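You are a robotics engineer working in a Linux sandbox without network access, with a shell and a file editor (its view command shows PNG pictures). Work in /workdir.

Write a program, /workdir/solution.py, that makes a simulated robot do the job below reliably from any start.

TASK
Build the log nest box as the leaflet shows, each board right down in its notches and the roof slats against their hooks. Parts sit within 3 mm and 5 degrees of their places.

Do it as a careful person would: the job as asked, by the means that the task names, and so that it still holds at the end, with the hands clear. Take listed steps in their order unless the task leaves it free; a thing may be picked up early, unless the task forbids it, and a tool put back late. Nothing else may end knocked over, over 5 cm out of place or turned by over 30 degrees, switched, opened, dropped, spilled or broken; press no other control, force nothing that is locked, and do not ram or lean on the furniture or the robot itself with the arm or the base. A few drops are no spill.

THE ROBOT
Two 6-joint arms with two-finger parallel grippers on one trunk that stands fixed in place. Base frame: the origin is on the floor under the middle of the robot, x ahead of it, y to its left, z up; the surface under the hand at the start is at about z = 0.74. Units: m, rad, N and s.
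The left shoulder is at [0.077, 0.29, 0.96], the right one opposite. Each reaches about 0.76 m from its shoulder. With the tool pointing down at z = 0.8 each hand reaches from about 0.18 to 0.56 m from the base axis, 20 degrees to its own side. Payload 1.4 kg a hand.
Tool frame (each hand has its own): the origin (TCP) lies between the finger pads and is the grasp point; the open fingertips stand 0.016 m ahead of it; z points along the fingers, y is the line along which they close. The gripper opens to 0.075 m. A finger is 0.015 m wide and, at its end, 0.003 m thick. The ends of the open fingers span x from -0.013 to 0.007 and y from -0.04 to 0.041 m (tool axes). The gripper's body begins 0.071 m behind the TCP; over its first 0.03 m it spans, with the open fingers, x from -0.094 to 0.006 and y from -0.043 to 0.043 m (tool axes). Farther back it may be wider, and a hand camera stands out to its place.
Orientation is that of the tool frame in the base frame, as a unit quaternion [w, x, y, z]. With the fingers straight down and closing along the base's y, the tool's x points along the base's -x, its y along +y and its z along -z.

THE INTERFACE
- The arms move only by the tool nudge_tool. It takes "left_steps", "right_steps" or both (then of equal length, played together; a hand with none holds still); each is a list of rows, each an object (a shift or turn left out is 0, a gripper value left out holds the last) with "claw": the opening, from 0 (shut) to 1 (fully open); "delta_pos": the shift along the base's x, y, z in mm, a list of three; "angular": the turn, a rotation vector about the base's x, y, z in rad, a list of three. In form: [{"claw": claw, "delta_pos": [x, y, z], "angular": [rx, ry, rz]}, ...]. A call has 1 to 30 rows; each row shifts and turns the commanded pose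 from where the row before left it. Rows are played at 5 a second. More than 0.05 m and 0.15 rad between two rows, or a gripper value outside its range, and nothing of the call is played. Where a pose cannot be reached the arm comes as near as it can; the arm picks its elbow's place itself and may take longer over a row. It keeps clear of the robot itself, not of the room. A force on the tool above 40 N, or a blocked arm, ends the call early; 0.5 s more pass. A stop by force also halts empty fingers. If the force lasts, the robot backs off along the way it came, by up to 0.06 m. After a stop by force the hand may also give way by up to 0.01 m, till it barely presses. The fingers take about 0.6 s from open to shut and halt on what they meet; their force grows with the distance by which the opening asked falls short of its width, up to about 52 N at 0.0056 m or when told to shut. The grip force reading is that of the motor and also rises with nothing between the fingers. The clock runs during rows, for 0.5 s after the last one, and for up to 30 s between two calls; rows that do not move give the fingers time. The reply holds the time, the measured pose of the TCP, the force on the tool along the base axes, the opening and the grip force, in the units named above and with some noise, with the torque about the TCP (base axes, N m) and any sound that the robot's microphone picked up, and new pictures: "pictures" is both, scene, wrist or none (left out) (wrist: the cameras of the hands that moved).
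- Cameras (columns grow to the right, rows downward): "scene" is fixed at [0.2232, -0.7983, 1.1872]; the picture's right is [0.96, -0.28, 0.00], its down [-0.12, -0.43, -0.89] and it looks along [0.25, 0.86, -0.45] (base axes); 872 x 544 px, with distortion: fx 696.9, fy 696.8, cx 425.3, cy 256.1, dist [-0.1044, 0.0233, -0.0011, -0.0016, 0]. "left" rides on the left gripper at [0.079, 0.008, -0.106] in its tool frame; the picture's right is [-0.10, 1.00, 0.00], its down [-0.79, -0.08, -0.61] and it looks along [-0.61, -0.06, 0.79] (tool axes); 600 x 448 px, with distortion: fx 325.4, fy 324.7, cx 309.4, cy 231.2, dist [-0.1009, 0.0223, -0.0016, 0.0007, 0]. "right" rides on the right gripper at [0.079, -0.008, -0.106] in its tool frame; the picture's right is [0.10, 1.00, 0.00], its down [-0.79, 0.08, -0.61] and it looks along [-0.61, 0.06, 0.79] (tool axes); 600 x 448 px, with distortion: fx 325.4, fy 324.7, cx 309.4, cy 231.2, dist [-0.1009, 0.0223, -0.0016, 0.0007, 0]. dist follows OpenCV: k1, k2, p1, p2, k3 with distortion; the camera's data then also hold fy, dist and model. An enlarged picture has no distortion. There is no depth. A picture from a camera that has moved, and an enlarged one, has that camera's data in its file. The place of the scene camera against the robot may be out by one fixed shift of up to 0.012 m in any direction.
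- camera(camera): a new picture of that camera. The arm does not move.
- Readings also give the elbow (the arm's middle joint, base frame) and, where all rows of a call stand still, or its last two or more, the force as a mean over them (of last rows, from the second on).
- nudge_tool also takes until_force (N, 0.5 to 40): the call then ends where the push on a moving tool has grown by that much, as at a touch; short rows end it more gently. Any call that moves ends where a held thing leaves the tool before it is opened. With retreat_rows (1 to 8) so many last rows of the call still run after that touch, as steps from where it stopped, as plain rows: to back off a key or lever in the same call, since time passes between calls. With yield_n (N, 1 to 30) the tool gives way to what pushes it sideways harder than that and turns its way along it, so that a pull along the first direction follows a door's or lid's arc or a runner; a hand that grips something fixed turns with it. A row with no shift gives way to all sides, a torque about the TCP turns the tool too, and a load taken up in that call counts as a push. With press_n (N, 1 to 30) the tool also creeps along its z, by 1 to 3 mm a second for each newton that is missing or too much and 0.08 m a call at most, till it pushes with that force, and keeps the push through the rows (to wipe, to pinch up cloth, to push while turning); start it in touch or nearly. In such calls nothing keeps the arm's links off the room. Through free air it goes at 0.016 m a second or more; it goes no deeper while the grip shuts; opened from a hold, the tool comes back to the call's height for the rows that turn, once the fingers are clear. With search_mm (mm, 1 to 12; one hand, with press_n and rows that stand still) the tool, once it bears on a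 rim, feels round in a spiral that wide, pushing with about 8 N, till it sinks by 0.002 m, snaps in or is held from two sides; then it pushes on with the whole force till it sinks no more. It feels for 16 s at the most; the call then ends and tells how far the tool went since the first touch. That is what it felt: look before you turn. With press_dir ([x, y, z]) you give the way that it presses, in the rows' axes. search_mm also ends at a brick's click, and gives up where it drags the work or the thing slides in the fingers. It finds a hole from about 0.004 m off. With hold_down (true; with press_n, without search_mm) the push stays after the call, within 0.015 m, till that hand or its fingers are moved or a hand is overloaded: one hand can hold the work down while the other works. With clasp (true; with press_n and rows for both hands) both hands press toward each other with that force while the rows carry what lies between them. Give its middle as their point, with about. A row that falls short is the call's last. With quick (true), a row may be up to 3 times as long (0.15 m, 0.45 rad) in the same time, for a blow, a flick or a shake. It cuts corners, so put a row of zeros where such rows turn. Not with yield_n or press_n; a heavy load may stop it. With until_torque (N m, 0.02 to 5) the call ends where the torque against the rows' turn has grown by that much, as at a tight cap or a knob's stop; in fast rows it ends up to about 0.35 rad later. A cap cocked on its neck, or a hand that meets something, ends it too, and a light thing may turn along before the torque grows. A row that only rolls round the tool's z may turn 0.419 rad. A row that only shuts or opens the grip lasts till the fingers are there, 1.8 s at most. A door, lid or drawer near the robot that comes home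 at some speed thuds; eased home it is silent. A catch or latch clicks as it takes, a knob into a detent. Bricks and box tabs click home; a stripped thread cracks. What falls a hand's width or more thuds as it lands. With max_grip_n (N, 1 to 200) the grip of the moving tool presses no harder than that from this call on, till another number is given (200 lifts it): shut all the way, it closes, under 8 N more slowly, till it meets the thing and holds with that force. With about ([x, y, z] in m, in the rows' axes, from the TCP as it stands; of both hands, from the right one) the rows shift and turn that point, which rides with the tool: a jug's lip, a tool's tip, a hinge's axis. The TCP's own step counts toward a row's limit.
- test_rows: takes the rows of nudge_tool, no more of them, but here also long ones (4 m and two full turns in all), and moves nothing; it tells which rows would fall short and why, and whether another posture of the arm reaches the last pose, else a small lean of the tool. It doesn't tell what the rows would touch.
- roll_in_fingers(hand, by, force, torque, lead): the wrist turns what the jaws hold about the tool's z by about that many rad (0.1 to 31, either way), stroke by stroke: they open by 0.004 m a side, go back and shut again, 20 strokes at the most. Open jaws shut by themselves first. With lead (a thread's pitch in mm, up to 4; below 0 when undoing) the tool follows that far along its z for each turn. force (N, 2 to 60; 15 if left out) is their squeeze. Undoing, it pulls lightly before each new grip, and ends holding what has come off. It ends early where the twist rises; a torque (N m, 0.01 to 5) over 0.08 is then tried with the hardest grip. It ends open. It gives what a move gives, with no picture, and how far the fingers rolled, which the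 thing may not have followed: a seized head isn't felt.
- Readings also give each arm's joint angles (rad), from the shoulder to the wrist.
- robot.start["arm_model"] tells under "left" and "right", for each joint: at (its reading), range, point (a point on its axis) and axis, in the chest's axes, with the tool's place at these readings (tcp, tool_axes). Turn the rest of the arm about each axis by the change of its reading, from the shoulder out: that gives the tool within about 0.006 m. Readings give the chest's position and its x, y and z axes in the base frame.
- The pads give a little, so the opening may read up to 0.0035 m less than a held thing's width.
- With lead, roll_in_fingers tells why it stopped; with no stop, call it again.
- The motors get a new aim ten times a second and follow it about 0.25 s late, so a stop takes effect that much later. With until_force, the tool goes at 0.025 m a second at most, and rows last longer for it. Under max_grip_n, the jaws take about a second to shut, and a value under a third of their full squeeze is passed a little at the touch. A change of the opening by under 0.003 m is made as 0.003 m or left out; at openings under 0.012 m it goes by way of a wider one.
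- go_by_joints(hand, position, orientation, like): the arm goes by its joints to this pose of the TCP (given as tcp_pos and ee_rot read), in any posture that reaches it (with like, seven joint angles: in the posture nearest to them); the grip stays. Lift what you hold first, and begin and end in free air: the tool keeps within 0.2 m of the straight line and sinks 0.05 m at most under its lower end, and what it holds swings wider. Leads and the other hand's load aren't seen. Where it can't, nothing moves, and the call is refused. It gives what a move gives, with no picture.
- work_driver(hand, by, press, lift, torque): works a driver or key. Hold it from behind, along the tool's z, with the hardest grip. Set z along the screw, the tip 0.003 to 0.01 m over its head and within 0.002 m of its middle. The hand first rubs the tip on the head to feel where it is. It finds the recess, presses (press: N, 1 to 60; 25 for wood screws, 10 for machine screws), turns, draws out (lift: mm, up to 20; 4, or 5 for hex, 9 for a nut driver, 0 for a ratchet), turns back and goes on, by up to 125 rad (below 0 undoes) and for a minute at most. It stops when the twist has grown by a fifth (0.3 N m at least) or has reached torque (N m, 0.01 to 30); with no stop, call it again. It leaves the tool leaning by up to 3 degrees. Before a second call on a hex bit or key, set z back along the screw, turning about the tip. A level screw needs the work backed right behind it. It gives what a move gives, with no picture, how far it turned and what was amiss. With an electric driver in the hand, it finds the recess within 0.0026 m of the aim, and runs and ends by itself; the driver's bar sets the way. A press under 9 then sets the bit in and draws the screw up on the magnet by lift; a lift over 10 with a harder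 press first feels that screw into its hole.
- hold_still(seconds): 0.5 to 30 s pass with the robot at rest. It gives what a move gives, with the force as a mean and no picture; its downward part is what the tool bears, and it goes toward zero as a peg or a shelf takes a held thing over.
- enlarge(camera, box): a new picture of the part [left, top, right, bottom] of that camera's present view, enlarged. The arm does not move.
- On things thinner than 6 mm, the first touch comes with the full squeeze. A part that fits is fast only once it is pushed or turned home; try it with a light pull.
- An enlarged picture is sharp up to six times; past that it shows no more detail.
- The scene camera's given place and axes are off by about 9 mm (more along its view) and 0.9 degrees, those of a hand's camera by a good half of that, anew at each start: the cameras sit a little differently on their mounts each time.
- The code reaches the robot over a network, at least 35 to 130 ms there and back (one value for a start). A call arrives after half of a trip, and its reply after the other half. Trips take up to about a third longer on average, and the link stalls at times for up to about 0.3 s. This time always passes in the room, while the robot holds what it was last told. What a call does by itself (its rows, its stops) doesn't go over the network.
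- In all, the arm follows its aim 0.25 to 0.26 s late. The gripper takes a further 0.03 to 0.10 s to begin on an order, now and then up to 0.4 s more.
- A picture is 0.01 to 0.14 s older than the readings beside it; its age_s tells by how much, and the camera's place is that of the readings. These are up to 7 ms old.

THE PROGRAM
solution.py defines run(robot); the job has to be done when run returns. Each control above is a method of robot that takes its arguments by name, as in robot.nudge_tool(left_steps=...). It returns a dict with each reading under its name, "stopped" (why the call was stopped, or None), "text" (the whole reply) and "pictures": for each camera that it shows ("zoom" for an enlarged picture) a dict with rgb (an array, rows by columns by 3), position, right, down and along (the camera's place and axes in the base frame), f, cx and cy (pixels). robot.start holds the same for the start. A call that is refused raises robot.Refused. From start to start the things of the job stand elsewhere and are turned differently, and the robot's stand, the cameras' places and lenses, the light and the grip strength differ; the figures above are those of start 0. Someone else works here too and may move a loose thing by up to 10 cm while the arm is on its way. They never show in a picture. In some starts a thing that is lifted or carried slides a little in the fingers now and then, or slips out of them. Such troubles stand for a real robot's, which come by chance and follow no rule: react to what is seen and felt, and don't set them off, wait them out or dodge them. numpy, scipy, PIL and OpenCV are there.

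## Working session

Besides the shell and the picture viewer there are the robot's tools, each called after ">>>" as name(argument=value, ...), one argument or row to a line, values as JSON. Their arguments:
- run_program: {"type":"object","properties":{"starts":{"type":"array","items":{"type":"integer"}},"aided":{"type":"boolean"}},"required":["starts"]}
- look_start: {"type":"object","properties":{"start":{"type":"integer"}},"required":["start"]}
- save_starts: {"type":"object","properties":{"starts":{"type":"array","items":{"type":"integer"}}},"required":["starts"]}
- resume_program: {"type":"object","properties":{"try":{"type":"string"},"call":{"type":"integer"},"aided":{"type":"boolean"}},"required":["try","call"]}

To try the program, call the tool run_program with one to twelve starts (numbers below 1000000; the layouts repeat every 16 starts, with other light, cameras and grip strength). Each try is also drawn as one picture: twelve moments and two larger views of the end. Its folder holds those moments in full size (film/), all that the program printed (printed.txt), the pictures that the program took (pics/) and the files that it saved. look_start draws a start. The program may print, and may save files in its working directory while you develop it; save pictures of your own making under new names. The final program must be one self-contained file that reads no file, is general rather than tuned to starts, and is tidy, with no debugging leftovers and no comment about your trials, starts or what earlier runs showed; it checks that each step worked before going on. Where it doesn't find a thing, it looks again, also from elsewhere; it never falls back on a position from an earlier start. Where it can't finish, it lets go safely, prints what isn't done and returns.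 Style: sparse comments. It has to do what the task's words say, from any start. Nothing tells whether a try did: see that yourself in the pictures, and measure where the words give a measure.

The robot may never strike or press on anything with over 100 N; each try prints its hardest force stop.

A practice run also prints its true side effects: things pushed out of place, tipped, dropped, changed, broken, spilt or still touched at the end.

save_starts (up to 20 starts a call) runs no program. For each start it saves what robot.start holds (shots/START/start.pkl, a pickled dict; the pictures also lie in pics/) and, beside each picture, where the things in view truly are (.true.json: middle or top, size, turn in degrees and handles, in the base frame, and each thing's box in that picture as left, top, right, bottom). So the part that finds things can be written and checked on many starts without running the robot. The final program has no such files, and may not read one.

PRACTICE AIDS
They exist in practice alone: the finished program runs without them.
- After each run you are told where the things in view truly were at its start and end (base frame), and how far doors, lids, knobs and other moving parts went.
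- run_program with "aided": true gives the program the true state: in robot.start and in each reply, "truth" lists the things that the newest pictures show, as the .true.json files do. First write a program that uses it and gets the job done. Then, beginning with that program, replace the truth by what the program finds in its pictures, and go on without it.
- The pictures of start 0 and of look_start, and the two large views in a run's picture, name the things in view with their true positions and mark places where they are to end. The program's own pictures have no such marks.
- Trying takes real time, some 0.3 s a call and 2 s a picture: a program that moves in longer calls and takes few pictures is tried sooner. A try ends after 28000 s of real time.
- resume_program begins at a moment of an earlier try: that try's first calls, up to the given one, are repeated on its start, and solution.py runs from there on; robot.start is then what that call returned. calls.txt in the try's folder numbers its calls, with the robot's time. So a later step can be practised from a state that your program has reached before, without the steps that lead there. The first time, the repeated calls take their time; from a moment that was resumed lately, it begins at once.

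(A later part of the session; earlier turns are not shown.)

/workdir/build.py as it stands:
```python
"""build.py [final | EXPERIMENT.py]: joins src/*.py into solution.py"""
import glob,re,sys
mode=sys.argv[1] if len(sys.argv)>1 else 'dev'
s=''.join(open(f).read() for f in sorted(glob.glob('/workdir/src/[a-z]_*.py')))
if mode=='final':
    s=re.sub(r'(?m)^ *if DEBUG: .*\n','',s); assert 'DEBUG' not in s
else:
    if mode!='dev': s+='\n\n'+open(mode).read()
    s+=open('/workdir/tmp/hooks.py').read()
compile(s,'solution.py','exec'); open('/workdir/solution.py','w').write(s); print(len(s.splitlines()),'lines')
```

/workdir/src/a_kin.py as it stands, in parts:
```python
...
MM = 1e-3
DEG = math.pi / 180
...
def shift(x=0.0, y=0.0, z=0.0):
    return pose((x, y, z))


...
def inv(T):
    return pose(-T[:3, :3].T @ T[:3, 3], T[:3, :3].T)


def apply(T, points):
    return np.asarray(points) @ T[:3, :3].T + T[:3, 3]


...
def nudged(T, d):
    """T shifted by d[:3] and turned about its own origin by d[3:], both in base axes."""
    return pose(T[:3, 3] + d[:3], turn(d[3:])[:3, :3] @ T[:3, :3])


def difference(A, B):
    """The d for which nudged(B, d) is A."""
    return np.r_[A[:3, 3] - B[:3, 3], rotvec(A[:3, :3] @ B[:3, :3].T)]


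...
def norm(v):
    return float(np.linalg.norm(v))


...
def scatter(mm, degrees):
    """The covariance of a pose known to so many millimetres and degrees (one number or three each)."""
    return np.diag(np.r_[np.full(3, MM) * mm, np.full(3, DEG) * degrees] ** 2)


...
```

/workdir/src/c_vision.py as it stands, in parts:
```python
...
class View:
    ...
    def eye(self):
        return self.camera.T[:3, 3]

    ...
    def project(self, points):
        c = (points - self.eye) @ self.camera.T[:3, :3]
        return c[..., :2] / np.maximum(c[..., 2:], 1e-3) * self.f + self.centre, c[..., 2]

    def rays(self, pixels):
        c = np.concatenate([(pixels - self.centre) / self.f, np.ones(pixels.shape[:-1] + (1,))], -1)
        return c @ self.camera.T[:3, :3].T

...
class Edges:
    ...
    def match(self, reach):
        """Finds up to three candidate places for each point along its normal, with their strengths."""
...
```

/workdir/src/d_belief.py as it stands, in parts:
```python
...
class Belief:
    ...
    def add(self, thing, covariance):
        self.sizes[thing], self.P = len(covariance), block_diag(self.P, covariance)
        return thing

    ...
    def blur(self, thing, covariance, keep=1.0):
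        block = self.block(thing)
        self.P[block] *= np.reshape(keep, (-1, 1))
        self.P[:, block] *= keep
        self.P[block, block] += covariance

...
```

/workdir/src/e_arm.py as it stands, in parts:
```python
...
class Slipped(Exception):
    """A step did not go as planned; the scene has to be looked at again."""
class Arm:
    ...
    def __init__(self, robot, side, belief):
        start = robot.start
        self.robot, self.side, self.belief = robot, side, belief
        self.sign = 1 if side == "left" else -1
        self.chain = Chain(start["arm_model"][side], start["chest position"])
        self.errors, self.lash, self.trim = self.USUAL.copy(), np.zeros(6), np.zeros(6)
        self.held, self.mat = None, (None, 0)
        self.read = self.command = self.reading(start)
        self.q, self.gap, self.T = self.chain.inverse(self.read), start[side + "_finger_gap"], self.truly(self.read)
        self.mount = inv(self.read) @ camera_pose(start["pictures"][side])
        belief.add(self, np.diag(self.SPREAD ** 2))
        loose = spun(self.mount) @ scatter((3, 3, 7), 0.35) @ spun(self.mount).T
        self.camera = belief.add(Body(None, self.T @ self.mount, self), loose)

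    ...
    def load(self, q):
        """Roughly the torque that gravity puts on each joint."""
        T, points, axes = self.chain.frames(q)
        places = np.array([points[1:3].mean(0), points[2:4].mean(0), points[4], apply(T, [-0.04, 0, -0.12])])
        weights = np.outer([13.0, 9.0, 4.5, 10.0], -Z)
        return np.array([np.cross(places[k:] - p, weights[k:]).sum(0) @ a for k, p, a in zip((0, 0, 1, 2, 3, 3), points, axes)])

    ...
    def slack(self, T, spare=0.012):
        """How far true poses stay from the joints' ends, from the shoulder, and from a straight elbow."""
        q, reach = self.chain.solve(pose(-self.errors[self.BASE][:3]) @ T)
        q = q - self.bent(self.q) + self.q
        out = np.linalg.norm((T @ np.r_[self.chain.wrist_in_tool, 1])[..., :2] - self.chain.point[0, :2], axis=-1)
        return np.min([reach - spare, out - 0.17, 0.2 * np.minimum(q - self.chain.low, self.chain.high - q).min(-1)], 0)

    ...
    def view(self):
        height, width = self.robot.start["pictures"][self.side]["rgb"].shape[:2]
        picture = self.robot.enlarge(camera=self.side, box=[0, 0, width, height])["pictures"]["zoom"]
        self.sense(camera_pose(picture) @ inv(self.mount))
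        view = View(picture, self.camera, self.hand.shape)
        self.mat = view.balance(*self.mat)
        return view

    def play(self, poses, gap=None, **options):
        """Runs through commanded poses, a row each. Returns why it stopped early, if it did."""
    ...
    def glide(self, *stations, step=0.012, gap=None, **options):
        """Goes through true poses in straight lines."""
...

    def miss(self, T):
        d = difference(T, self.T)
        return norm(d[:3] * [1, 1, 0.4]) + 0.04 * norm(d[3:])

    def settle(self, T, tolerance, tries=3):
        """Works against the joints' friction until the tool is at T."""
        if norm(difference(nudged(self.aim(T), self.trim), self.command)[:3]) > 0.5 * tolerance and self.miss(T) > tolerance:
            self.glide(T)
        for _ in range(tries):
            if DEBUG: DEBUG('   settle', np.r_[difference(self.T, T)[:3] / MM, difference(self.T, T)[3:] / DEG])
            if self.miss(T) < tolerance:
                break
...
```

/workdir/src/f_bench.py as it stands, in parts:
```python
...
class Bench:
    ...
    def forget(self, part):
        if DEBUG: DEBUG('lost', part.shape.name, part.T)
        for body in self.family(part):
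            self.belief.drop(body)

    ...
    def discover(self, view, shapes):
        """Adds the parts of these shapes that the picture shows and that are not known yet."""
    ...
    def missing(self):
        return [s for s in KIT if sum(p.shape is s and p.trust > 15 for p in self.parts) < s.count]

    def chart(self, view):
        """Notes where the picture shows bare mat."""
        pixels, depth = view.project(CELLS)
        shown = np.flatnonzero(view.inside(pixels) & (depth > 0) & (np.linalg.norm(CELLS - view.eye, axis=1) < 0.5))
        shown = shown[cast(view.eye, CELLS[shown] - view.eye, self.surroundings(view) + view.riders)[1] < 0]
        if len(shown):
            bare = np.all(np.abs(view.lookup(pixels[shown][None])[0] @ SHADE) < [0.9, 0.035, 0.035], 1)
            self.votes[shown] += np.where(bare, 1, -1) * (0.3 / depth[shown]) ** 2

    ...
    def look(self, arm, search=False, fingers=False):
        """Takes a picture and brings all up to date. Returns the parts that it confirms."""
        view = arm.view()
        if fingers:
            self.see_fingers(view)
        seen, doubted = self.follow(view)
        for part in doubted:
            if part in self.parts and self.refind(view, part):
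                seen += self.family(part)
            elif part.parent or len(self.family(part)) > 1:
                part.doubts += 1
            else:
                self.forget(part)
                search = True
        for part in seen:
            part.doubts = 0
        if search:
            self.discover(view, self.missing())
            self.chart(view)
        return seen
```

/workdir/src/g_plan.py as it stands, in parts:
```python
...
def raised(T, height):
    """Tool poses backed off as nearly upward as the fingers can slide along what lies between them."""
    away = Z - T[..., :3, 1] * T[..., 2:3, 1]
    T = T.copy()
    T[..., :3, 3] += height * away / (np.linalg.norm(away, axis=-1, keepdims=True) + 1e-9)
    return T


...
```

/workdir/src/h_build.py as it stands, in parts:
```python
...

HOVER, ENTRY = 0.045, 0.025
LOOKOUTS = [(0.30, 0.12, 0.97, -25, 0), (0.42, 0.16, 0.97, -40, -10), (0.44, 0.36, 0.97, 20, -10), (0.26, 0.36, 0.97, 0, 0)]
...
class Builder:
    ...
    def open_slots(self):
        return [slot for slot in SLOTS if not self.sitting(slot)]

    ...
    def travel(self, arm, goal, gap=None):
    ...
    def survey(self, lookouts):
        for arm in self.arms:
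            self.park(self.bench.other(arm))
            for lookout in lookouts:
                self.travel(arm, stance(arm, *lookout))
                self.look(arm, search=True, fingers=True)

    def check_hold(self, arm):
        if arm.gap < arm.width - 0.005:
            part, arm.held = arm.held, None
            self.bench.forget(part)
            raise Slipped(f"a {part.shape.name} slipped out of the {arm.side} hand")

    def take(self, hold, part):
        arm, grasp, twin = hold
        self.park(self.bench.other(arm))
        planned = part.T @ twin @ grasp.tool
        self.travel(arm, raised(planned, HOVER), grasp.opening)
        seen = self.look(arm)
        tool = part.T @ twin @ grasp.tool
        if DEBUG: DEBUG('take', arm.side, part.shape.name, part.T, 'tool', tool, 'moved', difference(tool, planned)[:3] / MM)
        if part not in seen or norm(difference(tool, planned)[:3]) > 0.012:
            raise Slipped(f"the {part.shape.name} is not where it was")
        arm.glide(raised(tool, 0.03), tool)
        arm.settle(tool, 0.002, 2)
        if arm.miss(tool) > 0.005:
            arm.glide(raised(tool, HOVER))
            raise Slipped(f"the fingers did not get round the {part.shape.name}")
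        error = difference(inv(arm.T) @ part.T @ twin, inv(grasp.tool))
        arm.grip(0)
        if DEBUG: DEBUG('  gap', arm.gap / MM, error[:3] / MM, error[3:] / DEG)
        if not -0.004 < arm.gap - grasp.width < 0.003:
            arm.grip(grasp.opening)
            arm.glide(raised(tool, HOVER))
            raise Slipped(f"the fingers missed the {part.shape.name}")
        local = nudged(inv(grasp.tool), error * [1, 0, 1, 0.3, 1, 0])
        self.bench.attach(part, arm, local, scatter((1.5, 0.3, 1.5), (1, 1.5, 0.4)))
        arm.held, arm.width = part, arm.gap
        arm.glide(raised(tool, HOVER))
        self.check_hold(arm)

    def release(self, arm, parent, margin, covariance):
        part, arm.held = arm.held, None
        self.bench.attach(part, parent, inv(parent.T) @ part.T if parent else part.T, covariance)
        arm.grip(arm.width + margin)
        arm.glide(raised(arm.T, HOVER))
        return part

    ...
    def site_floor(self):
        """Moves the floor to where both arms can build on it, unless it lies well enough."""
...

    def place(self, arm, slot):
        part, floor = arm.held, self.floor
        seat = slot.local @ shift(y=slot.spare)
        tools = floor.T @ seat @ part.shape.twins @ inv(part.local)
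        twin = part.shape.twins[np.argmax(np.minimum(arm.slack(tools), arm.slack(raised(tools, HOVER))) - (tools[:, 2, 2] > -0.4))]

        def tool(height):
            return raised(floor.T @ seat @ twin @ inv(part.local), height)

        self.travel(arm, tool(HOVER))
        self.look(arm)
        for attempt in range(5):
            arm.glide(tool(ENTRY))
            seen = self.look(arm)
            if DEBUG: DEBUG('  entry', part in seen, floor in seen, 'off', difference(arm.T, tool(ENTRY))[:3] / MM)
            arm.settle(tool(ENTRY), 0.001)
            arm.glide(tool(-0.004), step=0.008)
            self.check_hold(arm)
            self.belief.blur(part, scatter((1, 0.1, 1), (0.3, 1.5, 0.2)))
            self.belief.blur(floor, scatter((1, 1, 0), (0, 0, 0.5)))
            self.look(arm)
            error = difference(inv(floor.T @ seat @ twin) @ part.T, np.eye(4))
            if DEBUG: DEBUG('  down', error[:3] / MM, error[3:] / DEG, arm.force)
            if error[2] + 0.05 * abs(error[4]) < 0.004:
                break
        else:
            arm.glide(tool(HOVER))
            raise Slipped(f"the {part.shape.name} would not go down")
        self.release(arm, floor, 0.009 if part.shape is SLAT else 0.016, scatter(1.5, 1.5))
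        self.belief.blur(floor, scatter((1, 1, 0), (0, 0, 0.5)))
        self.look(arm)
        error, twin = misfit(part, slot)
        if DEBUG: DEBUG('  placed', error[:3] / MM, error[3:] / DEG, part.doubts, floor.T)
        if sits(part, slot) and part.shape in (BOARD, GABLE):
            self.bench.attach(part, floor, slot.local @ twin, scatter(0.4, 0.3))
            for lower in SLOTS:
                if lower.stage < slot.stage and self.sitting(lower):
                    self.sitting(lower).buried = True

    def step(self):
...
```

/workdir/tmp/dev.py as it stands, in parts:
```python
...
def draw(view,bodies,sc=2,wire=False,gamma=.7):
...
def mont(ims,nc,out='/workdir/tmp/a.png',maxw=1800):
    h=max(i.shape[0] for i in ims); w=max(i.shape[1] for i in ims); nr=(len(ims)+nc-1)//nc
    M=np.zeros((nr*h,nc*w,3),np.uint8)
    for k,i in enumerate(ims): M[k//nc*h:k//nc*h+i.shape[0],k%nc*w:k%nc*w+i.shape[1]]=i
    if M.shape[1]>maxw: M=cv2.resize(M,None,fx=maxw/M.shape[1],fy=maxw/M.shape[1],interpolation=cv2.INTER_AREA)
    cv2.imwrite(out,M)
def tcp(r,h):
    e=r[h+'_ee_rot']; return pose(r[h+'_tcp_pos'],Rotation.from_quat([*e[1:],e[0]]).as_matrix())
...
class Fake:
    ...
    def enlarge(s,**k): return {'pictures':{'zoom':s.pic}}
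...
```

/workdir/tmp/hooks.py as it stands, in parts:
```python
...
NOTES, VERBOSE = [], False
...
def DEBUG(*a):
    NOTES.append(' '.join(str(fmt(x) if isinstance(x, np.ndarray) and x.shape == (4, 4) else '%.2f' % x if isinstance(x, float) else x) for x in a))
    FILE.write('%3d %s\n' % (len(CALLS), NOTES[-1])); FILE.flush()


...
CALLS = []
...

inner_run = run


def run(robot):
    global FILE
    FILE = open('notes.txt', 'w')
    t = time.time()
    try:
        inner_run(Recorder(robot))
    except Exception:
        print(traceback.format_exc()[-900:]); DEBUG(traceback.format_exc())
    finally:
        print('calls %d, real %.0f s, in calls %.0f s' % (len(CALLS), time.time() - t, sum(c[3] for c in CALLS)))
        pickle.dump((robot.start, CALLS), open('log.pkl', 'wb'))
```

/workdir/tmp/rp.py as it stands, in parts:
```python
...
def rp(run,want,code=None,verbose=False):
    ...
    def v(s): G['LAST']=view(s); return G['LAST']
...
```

```bash
cd /workdir && sed -E 's/ +/ /g; s/cart|joint//g; s/\[ /[/g; s/ \]/]/g' runs/016_start0/notes.txt | cut -d' ' -f3- | paste -d'|' - - 
```

```text
arrive  [-0.8 1.4 1.8]  [-3 -9 9 -2 -8 -9]|away  [-0.1 0.4 -0.3]  [-3 1 0 0 -8 -8]
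[0 0 -1]  [0.6 -0. 4.4]  [-3 -3 -11 11 -7 -8]|still  [0.5 -0.1 4.4]  [-2 -3 -11 11 -7 -8]
still  [0.5 -0.1 4.4]  [-2 -3 -11 11 -7 -8]|still15  [0.5 -0.1 4.4]  [-2 -3 -11 11 -7 -8]
away  [1. -0.3 3.4]  [-3 -2 -11 9 -7 -8]|[0 0 1]  [-1. 0.5 -4.2]  [-2 9 1 0 -6 0]
still  [-0.8 0.7 -4.6]  [-2 9 2 -2 -6 -1]|still  [-0.8 0.7 -4.6]  [-2 9 2 -2 -6 -1]
still15  [-0.8 0.7 -4.6]  [-2 9 2 -2 -6 -1]|away  [-0. 1.5 -4.]  [-5 12 -4 4 -7 -5]
[1 0 0]  [-0.5 0.1 1.9]  [-1 -7 5 -1 -2 4]|still  [-0.6 -0.1 2.3]  [-1 -9 6 -2 -4 4]
still  [-0.6 -0.1 2.3]  [-1 -9 6 -2 -4 4]|still15  [-0.6 -0.1 2.3]  [-1 -9 6 -2 -4 4]
away  [0.3 -0.1 1.5]  [0 -4 1 0 0 3]|[-1 0 0]  [-0.2 1.6 -3.9]  [-3 12 -6 8 -2 -2]
still  [-0.1 1.8 -4.1]  [-3 15 -11 12 -2 -4]|still  [-0.1 1.8 -4.1]  [-3 15 -11 12 -2 -4]
still15  [-0.1 1.8 -4.1]  [-3 15 -11 12 -2 -4]|away  [1.1 -0.4 1.8]  [-3 -3 -2 -2 -6 -3]
[0 1 0]  [-1.7 -0.5 -4.3]  [2 15 -10 10 -2 7]|still  [-1.6 -0.3 -4.3]  [2 15 -9 10 -2 7]
still  [-1.6 -0.3 -4.3]  [2 15 -9 10 -2 7]|still15  [-1.6 -0.3 -4.3]  [2 15 -9 10 -2 7]
away  [-1. 0.3 -3.]  [2 10 -6 8 4 6]|[0 -1 0]  [0.5 1.1 1.9]  [-3 -8 7 -4 -2 -3]
still  [0.6 1.1 2.2]  [-4 -6 2 0 -3 -3]|still  [0.6 1.1 2.2]  [-4 -6 2 0 -3 -3]
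still15  [0.6 1.1 2.2]  [-4 -6 2 0 -3 -3]|step1  [1.5 1.7 1.9]  [-5 -5 2 0 -1 -3]
step2  [0.6 0.1 2.5]  [-2 -3 -4 4 -3 -2]|step3  [1. -0.1 1.8]  [-2 -1 -5 3 -3 0]
step4  [0.7 0.2 1.4]  [-2 -3 0 0 -3 2]|step5  [0.4 -1. 1.5]  [0 0 -5 2 -2 2]
step6  [0.7 -1.2 1.4]  [0 1 -8 3 -2 4]|step5  [1.5 -1.5 1.5]  [-1 5 -15 6 -2 3]
step4  [0.4 -0.1 -1.1]  [-1 8 -10 7 -2 1]|step3  [-0. -0. -2.7]  [-1 11 -8 6 -2 2]
step2  [1. -0. -2.8]  [-2 14 -14 8 -2 1]|step1  [0.8 0.4 -2.3]  [-2 15 -18 13 -2 -2]
step0  [0.1 1.3 -2.7]  [-3 13 -13 13 -2 -2]|step-1  [0.4 1.1 -3.1]  [-3 15 -15 13 -2 -2]
step-2  [0.9 1.1 -3.4]  [-4 17 -17 13 -2 -3]|step1  [-1. 0.5 -3.1]  [0 11 -7 9 -3 0]
step2  [-0.3 -0.3 -2.9]  [0 14 -13 10 -1 3]|step3  [0.1 0.4 -3.6]  [-2 14 -10 7 -5 1]
step4  [-0.1 -0.3 -3.5]  [-1 16 -15 11 -2 4]|step5  [-1. -0.5 -2.9]  [1 13 -12 12 -2 6]
step6  [-0.4 -0.7 -2.4]  [1 14 -15 12 -1 6]|step5  [-0.6 -0. -2.9]  [0 12 -9 9 -1 5]
step4  [-0.4 0.2 -2.2]  [-1 8 -6 6 -1 4]|step3  [-1.2 0.2 -2.3]  [1 6 -1 4 -1 3]
step2  [-0.9 1. -1.9]  [-1 4 0 4 -2 2]|step1  [0.5 0.2 0.5]  [-1 -1 1 -1 -1 -1]
step0  [0.7 1.2 0.4]  [-3 -4 5 -3 -2 -3]|step-1  [1.2 1.3 1.]  [-4 -3 1 0 -2 -4]
step-2  [1.8 1.1 1.6]  [-5 -2 -3 1 -4 -5]|away  [1.8 0.1 3.2]  [-4 -1 -11 9 -3 -2]
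[0 0 1]  [-0.6 1.9 -5.7]  [-3 13 0 2 -3 -2]|dither  [-0.2 0.4 -2.8]  [-2 7 -2 1 -3 1]
away  [-0.8 1.1 -2.4]  [-3 9 -6 9 -7 -4]|[1 0 0]  [-0.6 -0.5 1.6]  [1 -9 9 -6 -2 4]
dither  [-0.3 -0.4 -1.5]  [0 6 -4 2 -4 0]|away  [-0.1 0.4 1.6]  [-2 -10 12 -8 -6 -2]
[0 1 0]  [-1.5 0.3 -3.9]  [0 10 -2 5 -2 5]|dither  [-0.4 1. -1.1]  [-2 2 1 3 -2 1]
```

```bash
cd /workdir && cat > tmp/t37.py <<'EOF'
exec(open('/workdir/tmp/rp.py').read().split("if __name__")[0])
def f(G,B,v):
    globals()['Edges']=G['Edges']; sc=5
    im=draw(v,[],sc); arm=v.camera.parent
    for b,col in ((arm.held,(255,255,0)),([p for p in B.parts if p.shape.name=='floor'][0],(0,0,255))):
        for a,c in apply(b.T,b.shape.edges):
            P=np.linspace(a,c,max(3,int(norm(a-c)/.002))); px,dep=v.project(P)
            ok=G['cast'](v.eye,v.rays(px),B.parts+v.riders)[0]>dep-.0025
            for p in px[ok]: cv2.circle(im,tuple(np.round(((p+.5)*sc-.5)*16).astype(int)),20,col,-1,cv2.LINE_AA,4)
    return im[int(70*sc):int(230*sc),int(230*sc):int(400*sc)]
o=rp('014_start23',{31:f});o2=rp('014_start0',{43:f});mont(list(o.values())+list(o2.values()),2)
EOF
OMP_NUM_THREADS=1 python tmp/t37.py
```

```text
(no output)
```

View /workdir/tmp/a.png

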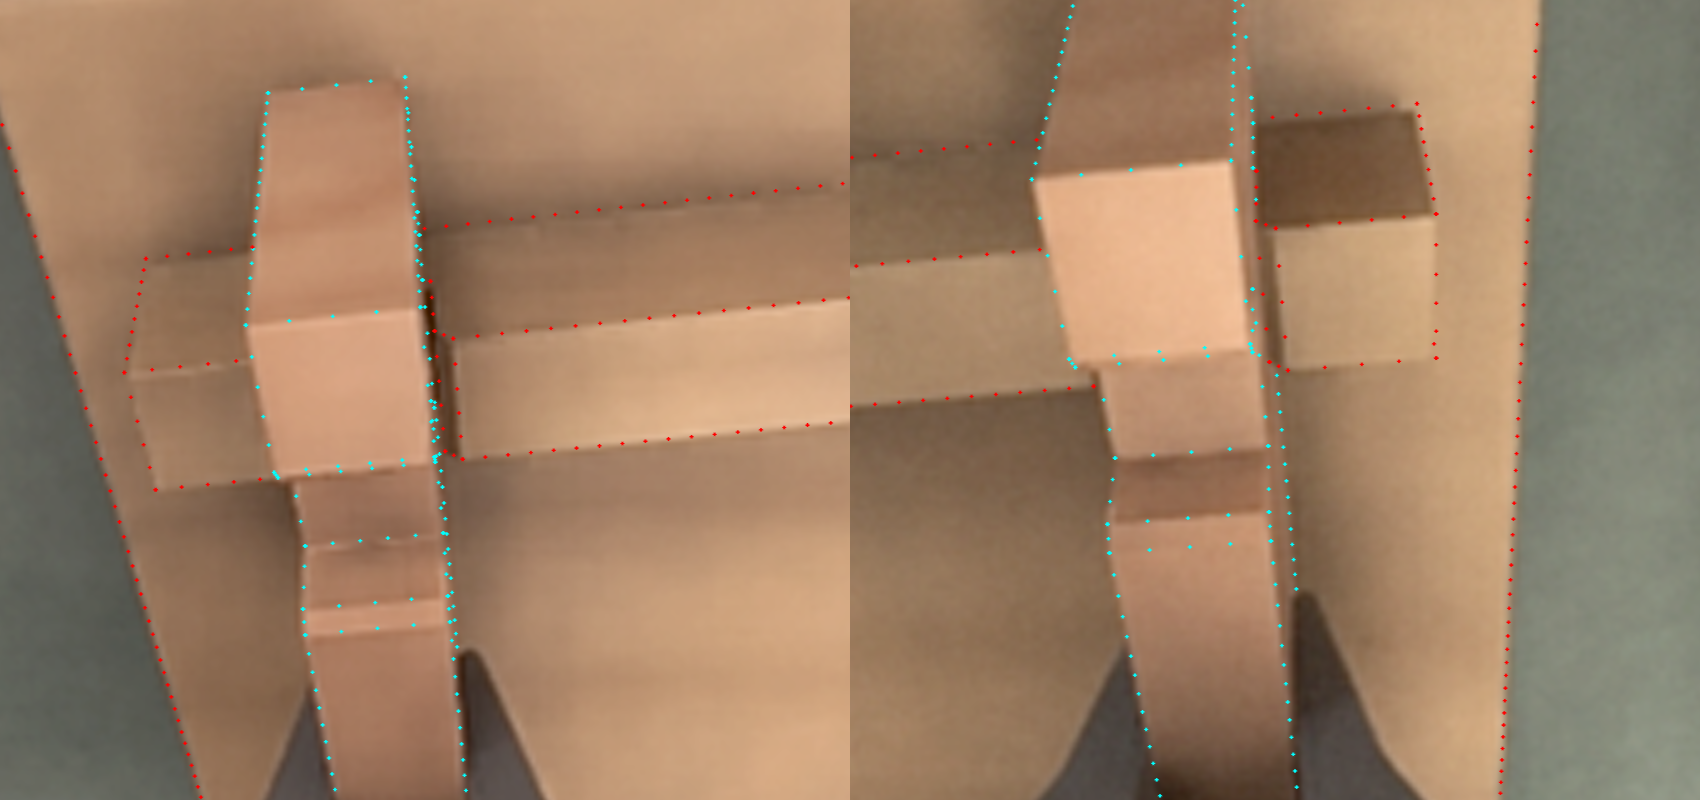

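```bash
cd /workdir && head -5 runs/016_start0/calls.txt | cut -c1-150 && python - <<'EOF'
s=open('src/e_arm.py').read()
s=s.replace('''        height, width = self.robot.start["pictures"][self.side]["rgb"].shape[:2]
        picture = self.robot.enlarge(camera=self.side, box=[0, 0, width, height])["pictures"]["zoom"]''','''        picture = self.robot.enlarge(camera=self.side, box=self.frame)["pictures"]["zoom"]''')
s=s.replace('''        belief.add(self, np.diag''','''        self.frame = [0, 0, *start["pictures"][side]["rgb"].shape[1::-1]]
        belief.add(self, np.diag''')
s=s.replace("self.held, self.mat = None, (None, 0)","self.held, self.width, self.mat = None, 0.0, (None, 0)")
s=s[:s.index("    def miss(self")]+'''    def miss(self, T):
        d = difference(T, self.T)
        return norm(d[:3] * [1, 1, 0.4]) + 0.04 * norm(d[3:])

    def lean_against(self, T, gain=0.6):
        """Lets later glides make up for what the joints' friction keeps the tool from T."""
        self.trim = np.clip(self.trim + gain * difference(T, self.T), -0.006, 0.006)

    def grip(self, gap, **options):
        return self.play([self.command], gap, **options)
'''
open('src/e_arm.py','w').write(s)

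s=open('src/f_bench.py').read()
s=s.replace("self.discover(view, self.missing())","self.discover(view, KIT if fingers else self.missing())")
s=s.replace('''    def chart(self''','''    def prune(self):
        """Forgets what was barely seen, and the least trusted of a kind that there are too many of."""
        for shape in KIT:
            ranked = sorted((p for p in self.parts if p.shape is shape), key=lambda p: (not p.parent, -p.trust))
            for rank, part in enumerate(ranked):
                if not part.parent and (rank >= shape.count or part.trust < 15):
                    self.forget(part)

    def chart(self''')
open('src/f_bench.py','w').write(s)

s=open('src/h_build.py').read()
s=s.replace('''                self.look(arm, search=True, fingers=True)
''','''                self.look(arm, search=True, fingers=True)
        self.bench.prune()
''')
s=s.replace('''        arm.glide(raised(tool, 0.03), tool)
        arm.settle(tool, 0.002, 2)
''','''        arm.glide(raised(tool, 0.03), raised(tool, -0.002))
        if arm.miss(tool) > 0.002:
            arm.lean_against(tool)
            arm.glide(raised(tool, -0.002))
''')
a=s.index("    def place(self"); b=s.index("        self.release(arm, floor")
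s=s[:a]+'''    def place(self, arm, slot):
        part, floor = arm.held, self.floor
        seat = slot.local @ shift(y=slot.spare)
        tools = floor.T @ seat @ part.shape.twins @ inv(part.local)
        twin = part.shape.twins[np.argmax(np.minimum(arm.slack(tools), arm.slack(raised(tools, HOVER))) - (tools[:, 2, 2] > -0.4))]
        seat = seat @ twin @ shift(0.6 * MM)

        def tool(height, aside=(0, 0)):
            return raised(floor.T @ seat @ shift(*aside) @ inv(part.local), height)

        def error():
            self.check_hold(arm)
            self.belief.blur(part, scatter((1, 0.1, 1), (0.3, 1.5, 0.2)))
            self.belief.blur(floor, scatter((1, 1, 0), (0, 0, 0.5)))
            self.look(arm)
            return difference(inv(floor.T @ seat) @ part.T, np.eye(4))

        self.travel(arm, tool(HOVER))
        self.look(arm)
        arm.glide(tool(ENTRY))
        seen = self.look(arm)
        if DEBUG: DEBUG('  entry', part in seen, floor in seen, 'off', difference(inv(floor.T @ seat) @ part.T, np.eye(4))[:3] / MM)
        arm.lean_against(tool(ENTRY))
        arm.trim[2] = 0
        arm.glide(tool(ENTRY - 0.005), tool(-0.005), step=0.008)
        for attempt in range(7):
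            off = error()
            if DEBUG: DEBUG('  down', off[:3] / MM, off[3:] / DEG, arm.force)
            if off[2] + 0.05 * abs(off[4]) < 0.0025:
                break
            back = -off[:2] / norm(off[:2]) * (0.005 + 0.001 * attempt)
            across = 0.6 * np.array([-back[1], back[0]])
            way = [back] + ([across, -across] if attempt else [])
            arm.glide(*[tool(off[2] - 0.009, aside) for aside in [(0, 0)] + way], step=0.0015)
            arm.glide(tool(min(-0.005, off[2] - 0.009) if off[2] < 0.014 else 0.001), step=0.006)
        else:
            arm.glide(tool(HOVER))
            raise Slipped(f"the {part.shape.name} would not go down")
'''+s[b:]
s=s.replace("HOVER, ENTRY = 0.045, 0.025","HOVER, ENTRY = 0.045, 0.027")
a=s.index("\n\ndef run(robot)")
s=s[:a]+'''
    def prepare(self):
        for arm in self.arms:
            self.look(arm, fingers=True)
        self.survey(LOOKOUTS)
        if DEBUG: DEBUG('survey', *[s.name for s in self.bench.missing()])
        self.site_floor()

    def build(self):
        troubles = 0
        while self.open_slots() and troubles < 3:
            try:
                self.step()
            except Slipped as trouble:
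                print(trouble)
                if DEBUG: DEBUG('TROUBLE', trouble)
                troubles += 1
                if any(arm.held for arm in self.arms):
                    return


def run(robot):
    builder = Builder(robot)
    builder.prepare()
    builder.build()
'''
open('src/h_build.py','w').write(s)

s=open('tmp/hooks.py').read()
s=s.replace("inner_run = run\n",'''import io, base64, zlib
FIRST = 0


def named():
    return {k: v for k, v in globals().items() if isinstance(v, (Shape, type))}


class Packer(pickle.Pickler):
    def persistent_id(self, obj):
        if isinstance(obj, Recorder): return 'robot'
        if isinstance(obj, (Shape, type)): return next((k for k, v in named().items() if v is obj), None)


def unpack(text, robot):
    u = pickle.Unpickler(io.BytesIO(zlib.decompress(base64.b64decode(text))))
    u.persistent_load = lambda k: robot if k == 'robot' else globals()[k]
    return u.load()


def snapshot(bench):
    f = io.BytesIO(); Packer(f).dump(bench)
    open('state_%d.txt' % (FIRST + len(CALLS)), 'wb').write(base64.b64encode(zlib.compress(f.getvalue())))


plain_step = Builder.step
Builder.step = lambda self: (snapshot(self.bench), plain_step(self))[1]
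inner_run = run
if 'STATE' in globals():
    FIRST = STATE[0]

    def inner_run(robot):
        global Bench
        bench, real = unpack(STATE[1], robot), Bench
        Bench = lambda robot: bench
        builder = Builder(robot)
        Bench = real
        resumed(builder) if 'resumed' in globals() else builder.build()
''').replace("% (len(CALLS), NOTES[-1])","% (FIRST + len(CALLS), NOTES[-1])")
open('tmp/hooks.py','w').write(s)
s=open('build.py').read()
s=s.replace("    s+=open('/workdir/tmp/hooks.py').read()","""    if len(sys.argv)>2: s+='\\nSTATE=(%s,%r)\\n'%(sys.argv[3],open(f'/workdir/runs/{sys.argv[2]}/state_{sys.argv[3]}.txt').read())
    s+=open('/workdir/tmp/hooks.py').read()""").replace('[final | EXPERIMENT.py]','[final | dev | EXPERIMENT.py] [RUN CALL to resume from]')
open('build.py','w').write(s)
EOF
python build.py; cat > tmp/n.py <<'EOF'
"""n.py RUN [FIRST [LAST]] : compact notes"""
import re,sys
lo=int(sys.argv[2]) if len(sys.argv)>2 else 0; hi=int(sys.argv[3]) if len(sys.argv)>3 else 1e9
for l in open(f'/workdir/runs/{sys.argv[1]}/notes.txt'):
    m=re.match(r' *(\d+) ',l)
    if m and not lo<=int(m[1])<=hi or 'found' in l and m and int(m[1])<21: continue
    l=re.sub(r'(-?\d+\.\d)\d+',r'\1',re.sub(' +',' ',l.strip())); l=re.sub(r'(\d)\.0?(?=[ \]\)])',r'\1',l).replace('[ ','[').replace(' ]',']').replace('wall ','').replace(' tilt ',' t').replace('roof ','')
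    print(l[:170])
EOF
```

```text
1 3.2 s nudge_tool
2 5.0 s nudge_tool
3 6.0 s nudge_tool
4 6.9 s nudge_tool
5 7.7 s nudge_tool
1593 lines
```

>>> run_program(
  starts=[0,23],
)

```text
start 0: the program ran to its end; ended at 48 s after 23 calls; force stops 0; side effects: none; picture: runs/017_start0/film.png
truly, at the start (base frame, m): nest box floor middle [0.393, 0.032, 0.767], turned -26.0 degrees; notched wall board middle [0.27, 0.191, 0.77], turned 0.0 degrees; notched wall board middle [0.442, 0.19, 0.77], turned 0.0 degrees; notched wall board middle [0.27, 0.236, 0.77], turned 0.0 degrees; notched wall board middle [0.442, 0.235, 0.77], turned 0.0 degrees; notched wall board middle [0.27, 0.281, 0.77], turned 0.0 degrees; notched wall board middle [0.442, 0.28, 0.77], turned 0.0 degrees; notched wall board middle [0.27, 0.326, 0.77], turned 0.0 degrees; notched wall board middle [0.442, 0.325, 0.77], turned 0.0 degrees; notched wall board middle [0.27, 0.371, 0.77], turned 0.0 degrees; notched wall board middle [0.442, 0.37, 0.77], turned 0.0 degrees; entrance gable middle [0.272, -0.329, 0.781], turned 0.0 degrees; plain gable middle [0.44, -0.33, 0.781], turned 0.0 degrees; green roof slat middle [0.271, -0.159, 0.757], turned -90.0 degrees; green roof slat middle [0.441, -0.16, 0.757], turned -90.0 degrees; green roof slat middle [0.271, -0.239, 0.757], turned -90.0 degrees
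truly, at the end (base frame, m): nest box floor middle [0.381, 0.004, 0.767], turned -26.0 degrees; notched wall board middle [0.27, 0.191, 0.77], turned 0.0 degrees; notched wall board middle [0.442, 0.19, 0.77], turned 0.0 degrees; notched wall board middle [0.27, 0.236, 0.77], turned 0.0 degrees; notched wall board middle [0.442, 0.235, 0.77], turned 0.0 degrees; notched wall board middle [0.27, 0.281, 0.77], turned 0.0 degrees; notched wall board middle [0.442, 0.28, 0.77], turned 0.0 degrees; notched wall board middle [0.27, 0.326, 0.77], turned 0.0 degrees; notched wall board middle [0.442, 0.325, 0.77], turned 0.0 degrees; notched wall board middle [0.27, 0.371, 0.77], turned 0.0 degrees; notched wall board middle [0.442, 0.37, 0.77], turned 0.0 degrees; entrance gable middle [0.272, -0.329, 0.781], turned 0.0 degrees; plain gable middle [0.44, -0.33, 0.781], turned 0.0 degrees; green roof slat middle [0.271, -0.159, 0.757], turned -90.0 degrees; green roof slat middle [0.441, -0.16, 0.757], turned -90.0 degrees; green roof slat middle [0.271, -0.239, 0.757], turned -90.0 degrees
Traceback (most recent call last):
  File "solution.py", line 1588, in run
    inner_run(Recorder(robot))
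    ~~~~~~~~~^^^^^^^^^^^^^^^^^
  File "solution.py", line 1499, in run
    builder.prepare()
    ~~~~~~~~~~~~~~~^^
  File "solution.py", line 1482, in prepare
    self.site_floor()
    ~~~~~~~~~~~~~~~^^
  File "solution.py", line 1396, in site_floor
    self.take(Hold(self.arms[a], GRASPS[FLOOR][g], FLOOR.twins[pick]), floor)
    ~~~~~~~~~^^^^^^^^^^^^^^^^^^^^^^^^^^^^^^^^^^^^^^^^^^^^^^^^^^^^^^^^^^^^^^^^
  File "solution.py", line 1339, in take
    raise Slipped(f"the {part.shape.name} is not where it was")
<run_path>.Slipped: the floor is not where it was

calls 23, real 90 s, in calls 69 s

start 23: the program ran to its end; ended at 230 s after 140 calls; force stops 0; side effects: nest wall20 is still touched; picture: runs/017_start23/film.png
truly, at the start (base frame, m): nest box floor middle [0.414, 0.0, 0.767], turned 91.0 degrees; notched wall board middle [0.299, 0.153, 0.77], turned -2.0 degrees; notched wall board middle [0.471, 0.146, 0.77], turned -2.0 degrees; notched wall board middle [0.301, 0.198, 0.77], turned -2.0 degrees; notched wall board middle [0.473, 0.191, 0.77], turned -2.0 degrees; notched wall board middle [0.303, 0.243, 0.77], turned -2.0 degrees; notched wall board middle [0.475, 0.236, 0.77], turned -2.0 degrees; notched wall board middle [0.305, 0.288, 0.77], turned -2.0 degrees; notched wall board middle [0.476, 0.281, 0.77], turned -2.0 degrees; notched wall board middle [0.306, 0.333, 0.77], turned -2.0 degrees; notched wall board middle [0.478, 0.326, 0.77], turned -2.0 degrees; entrance gable middle [0.282, -0.367, 0.781], turned -2.0 degrees; plain gable middle [0.45, -0.373, 0.781], turned -2.0 degrees; green roof slat middle [0.287, -0.197, 0.757], turned -92.0 degrees; green roof slat middle [0.457, -0.204, 0.757], turned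 -92.0 degrees; green roof slat middle [0.284, -0.277, 0.757], turned -92.0 degrees
truly, at the end (base frame, m): nest box floor middle [0.414, 0.0, 0.767], turned 91.0 degrees; notched wall board middle [0.413, 0.052, 0.785], turned 1.0 degrees; notched wall board middle [0.415, -0.052, 0.785], turned 1.0 degrees; notched wall board middle [0.362, 0.0, 0.805], turned -89.0 degrees; notched wall board middle [0.465, 0.002, 0.805], turned -89.0 degrees; notched wall board middle [0.412, 0.052, 0.863], turned 1.0 degrees; notched wall board middle [0.415, -0.051, 0.825], turned 1.0 degrees; notched wall board middle [0.305, 0.288, 0.77], turned -2.0 degrees; notched wall board middle [0.476, 0.281, 0.77], turned -2.0 degrees; notched wall board middle [0.306, 0.333, 0.77], turned -2.0 degrees; notched wall board middle [0.478, 0.326, 0.77], turned -2.0 degrees; entrance gable middle [0.282, -0.367, 0.781], turned -2.0 degrees; plain gable middle [0.45, -0.373, 0.781], turned -2.0 degrees; green roof slat middle [0.287, -0.197, 0.757], turned -92.0 degrees; green roof slat middle [0.457, -0.204, 0.757], turned -92.0 degrees; green roof slat middle [0.284, -0.277, 0.757], turned -92.0 degrees
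the wall board would not go down
calls 140, real 555 s, in calls 522 s
```

```bash
cd /workdir && python tmp/n.py 017_start0; python tmp/n.py 017_start23 | grep -v -E "choose|gap"
```

```text
20 survey
20 sites 237 (391.4 36.6 749.9 | -25.7 t0.1) 13.2 (405 45 750 | 80 t0) 5.8
23 refind floor (380.2 8.7 749.8 | -25.6 t0) 249.3 295.9 True
23 take left floor (380.2 8.7 749.8 | -25.6 t0) tool (387.9 62.6 783.4 | 154.4 t10) moved [-11.3 -27.9 -0]
23 Traceback (most recent call last):
File "solution.py", line 1588, in run
inner_run(Recorder(robot))
~~~~~~~~~^^^^^^^^^^^^^^^^^
File "solution.py", line 1499, in run
builder.prepare()
~~~~~~~~~~~~~~~^^
File "solution.py", line 1482, in prepare
self.site_floor()
~~~~~~~~~~~~~~~^^
File "solution.py", line 1396, in site_floor
self.take(Hold(self.arms[a], GRASPS[FLOOR][g], FLOOR.twins[pick]), floor)
~~~~~~~~~^^^^^^^^^^^^^^^^^^^^^^^^^^^^^^^^^^^^^^^^^^^^^^^^^^^^^^^^^^^^^^^^
File "solution.py", line 1339, in take
raise Slipped(f"the {part.shape.name} is not where it was")
<run_path>.Slipped: the floor is not where it was

18 refind gable (643.8 -287.6 751.7 | -10.4 t3.6) 8.7 23.4 False
18 lost gable (640.9 -288.3 749.6 | -12.6 t2.1)
20 lost gable (628.5 -272.1 749.5 | 6.4 t5.4)
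20 lost gable (758.6 -302.9 756.4 | -135.5 t89.6)
20 survey
20 sites 230 (412.5 -3 749.9 | -89.2 t0.1) 9 (412.5 -3 749.9 | -89.2 t0.1) 9.0
23 take left board (470.3 142.8 769.8 | -2.2 t0.1) tool (454 143.5 782.8 | 177.8 t10) moved [0 -0.1 -0]
31 entry True True off [-0.8 0.1 28.9]
33 down [0.5 -2.1 9.3] [-0.3 -0.3 0.1] [-1.9 2.1 5.8]
36 down [0.6 -2.2 9.2] [-1 -0.3 0.1] [-2.3 2.4 4.5]
39 down [0.7 -2.1 9.4] [-1.1 -0.1 -0] [-1.9 0.1 6.1]
42 down [0.7 -2 9.6] [-0.8 -0 -0.1] [1.4 -1.8 5.4]
45 down [0.6 -0.1 0.3] [-0.1 0.3 -0.2] [6 -6.3 2.3]
48 placed [-0.6 0.2 -0] [0.5 0 -0.2] 0 (412.7 -3.2 749.9 | -89.3 t0.1)
50 take left board (298.1 149.3 769.9 | 177.9 t0.1) tool (284.6 149.8 782.9 | 177.9 t0.1) moved [-0 0 0]
57 entry True True off [-1 1.5 30.2]
59 down [0.2 -0.2 -0] [-0 0.2 -0.1] [0.4 0.3 1.7]
62 placed [0.6 -0.4 0] [0 -0.1 -0] 0 (412.7 -3.1 749.9 | -89.2 t0.1)
64 take left board (471.7 188 769.8 | 177.9 t0) tool (452.6 188.7 782.4 | 177.9 t20) moved [-0.1 0 0]
71 entry True True off [-0.9 0.7 30]
73 down [0 0.3 2.3] [0 0.2 -0.1] [-3.4 3.4 3.8]
76 down [0 0.1 2] [0.1 -0 -0] [-3.9 2.6 3.4]
79 placed [0.2 -0 1.3] [-0.3 0.1 -0] 0 (412.6 -3.3 749.9 | -89.2 t0.1)
81 take left board (299.8 194.4 769.9 | -2.1 t0) tool (286.3 194.9 782.9 | 177.9 t0) moved [0 -0 -0]
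88 entry True True off [-2.3 -0.7 25.3]
90 down [0.4 0.1 0.4] [0.1 -0.1 0] [0.3 -0.5 3.2]
93 placed [-1 -0.2 0.2] [0.1 0 0] 0 (412.5 -3.1 749.9 | -89.3 t0.2)
95 take left board (473.3 233.1 769.8 | 177.9 t0) tool (454.3 233.8 782.3 | 177.9 t20) moved [-0.1 0 0]
102 entry True True off [1 1.2 25.6]
104 down [-0.7 -0.3 -0.7] [-0 -0 -0.1] [0.1 0.7 3.1]
107 placed [-0.3 0.2 0] [0.1 0 -0] 0 (412.7 -3.1 749.9 | -89.2 t0.2)
109 take left board (301.2 239.4 769.8 | -2.1 t0) tool (287.7 239.9 782.8 | 177.9 t0) moved [-0 -0 0]
116 entry True True off [-0.6 1.4 23.3]
118 down [0.8 0 9.7] [-0.4 0.3 0] [2.6 -2.3 8.8]
121 down [0.4 -0.2 11] [-1 -0.6 -0.1] [-1.5 2.2 5.7]
124 down [-0 -0.3 10.6] [-0.9 -0.2 -0] [-0.1 0.6 6.7]
127 down [0 -0.4 9.9] [-0.7 0.3 -0] [2.3 -1.1 8.1]
130 down [0 -0.4 9.6] [-0.9 0.4 -0] [2 -1.8 9.1]
133 down [-0.1 -0.5 10.2] [-0.8 0 -0] [2 -1.7 7.2]
136 down [-0.3 -0.4 10] [-1 0.2 -0] [2.8 -1.4 7.1]
140 TROUBLE the board would not go down
```

```bash
cd /workdir && cat > tmp/t38.py <<'EOF'
exec(open('/workdir/tmp/dev.py').read())
d,start,calls=load(sys.argv[1]);C={s:tcp(start,s) for s in ('left','right')};lo,hi=int(sys.argv[2]),int(sys.argv[3])
for i,(n,k,r,t) in enumerate(calls[:hi]):
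    if n!='nudge_tool': continue
    side='left' if 'left_steps' in k else 'right'
    for x in k[side+'_steps']: C[side]=nudged(C[side],np.r_[np.array(x['delta_pos'])*MM,x['angular']])
    e=difference(tcp(r,side),C[side])
    if r['stopped'] or 'out of reach' in r['text']: C[side]=tcp(r,side)
    if i>=lo: print(i+1,len(k[side+'_steps']),'read',np.round(tcp(r,side)[:3,3]*1000,1),'err',np.round(e[:3]*1000,1),np.round(e[3:]/DEG,1),r[side+'_force'],r[side+'_torque'])
EOF
python tmp/t38.py 017_start23 29 46; python tmp/t38.py 017_start23 114 136; OMP_NUM_THREADS=1 python tmp/rp.py 017_start23 "(120,0,520,330)" 2.2 2 115 135
```

```text
30 2 read [394.5 -71.9 834.2] err [-0.8 -0.2  2. ] [-0.1 -0.3  0.3] [0.7, -0.6, 0.9] [0.05, 0.04, -0.02]
32 5 read [396.2 -73.8 813.9] err [ 0.2 -1.3 13.6] [-0.1 -0.6  0.3] [-1.9, 2.1, 5.8] [0.11, -0.16, 0.01]
34 8 read [397.  -72.3 815. ] err [ 2.  -5.4 10.2] [-1.2 -0.9  0.4] [2.0, -3.0, 4.0] [0.02, 0.17, 0.01]
35 2 read [396.5 -73.1 813.6] err [-0.9 -2.3 14.1] [-0.8 -0.6  0.1] [-2.3, 2.4, 4.5] [-0.04, -0.12, 0.07]
37 19 read [397.6 -72.1 814.9] err [-2.5 -2.4 10.3] [-0.8 -0.2  0.2] [-3.0, 0.4, 2.8] [0.0, -0.11, 0.02]
38 2 read [396.2 -73.7 814.2] err [-0.9 -3.2 14.8] [-1.  -0.4 -0.1] [-1.9, 0.1, 6.1] [-0.03, -0.3, 0.02]
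40 21 read [398.  -71.9 814.7] err [-2.7 -2.2  9.7] [-0.4  0.   0.1] [-4.9, 3.4, 1.3] [-0.02, -0.16, 0.02]
41 2 read [396.7 -73.3 814.6] err [-0.3 -2.3 15.1] [-0.6 -0.3 -0.1] [1.4, -1.8, 5.4] [-0.02, -0.33, 0.08]
43 24 read [397.9 -70.3 806.3] err [-3.3 -0.6  1.2] [0.2 0.4 0.1] [-2.6, 1.5, 0.5] [-0.02, -0.04, 0.0]
44 2 read [396.4 -72.4 806. ] err [-0.8 -1.4  6.5] [-0.   0.1 -0.2] [6.0, -6.3, 2.3] [0.04, -0.13, -0.04]
46 1 read [396.8 -70.8 803.4] err [-0.4  0.2  3.9] [-0.   0.1  0.1] [0.8, -0.7, 0.5] [0.03, -0.01, -0.02]
115 2 read [399.9  38.5 863.8] err [ 0.1  1.3 -2.1] [ 0.1  0.6 -0.1] [6.5, -4.6, -0.6] [-0.04, 0.07, 0.01]
117 5 read [400.7  37.  848. ] err [-0.3  0.5 13.7] [-0.2  0.3 -0. ] [2.6, -2.3, 8.8] [0.16, 0.4, -0.01]
119 8 read [399.2  36.5 849.9] err [ 4.   1.3 11.2] [-0.7 -0.3 -0.1] [3.9, -1.3, 5.8] [0.05, 0.27, -0.06]
120 2 read [399.6  36.7 848.9] err [-0.4  1.1 15.9] [-0.8 -0.3 -0.2] [-1.5, 2.2, 5.7] [0.08, 0.26, 0.03]
122 20 read [400.5  38.3 849.3] err [-0.9 -1.1  9.7] [-0.7 -0.1  0. ] [-0.2, -1.2, 3.5] [0.02, 0.21, 0.03]
123 2 read [399.3  36.5 848.6] err [-0.7 -0.1 15.9] [-0.6 -0.2 -0.2] [-0.1, 0.6, 6.7] [0.14, 0.3, -0.04]
125 22 read [400.3  37.  848.1] err [-3.5  1.8  8.9] [-0.2  0.7  0. ] [-4.6, 2.7, 4.4] [0.05, 0.2, -0.01]
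126 2 read [399.7  36.2 847.8] err [-0.   0.3 15.3] [-0.5  0.4 -0.1] [2.3, -1.1, 8.1] [0.15, 0.37, -0.01]
128 25 read [401.2  38.4 848. ] err [-3.5  1.5  9.5] [-0.4  0.6  0.1] [-5.4, 3.9, 3.5] [0.04, 0.13, 0.04]
129 2 read [399.6  36.6 847.3] err [-0.9  0.1 14.7] [-0.5  0.4 -0.1] [2.0, -1.8, 9.1] [0.13, 0.43, -0.02]
131 27 read [400.8  37.9 847.3] err [-4.4  0.5  9.2] [-0.2  0.8 -0. ] [-3.6, 3.4, 3.1] [0.02, 0.16, -0.01]
132 2 read [399.4  36.8 848.2] err [-0.5  0.7 15.7] [-0.7  0.2 -0.2] [2.0, -1.7, 7.2] [0.1, 0.37, -0.01]
134 30 read [399.8  36.7 847.3] err [-5.5  1.9  8.7] [-0.5  1.2 -0.1] [-2.1, 2.1, 2.6] [-0.02, 0.23, 0.02]
135 2 read [398.9  36.3 847.5] err [-0.8  0.2 15.1] [-0.8  0.5 -0.2] [2.8, -1.4, 7.1] [0.08, 0.36, -0.02]
```

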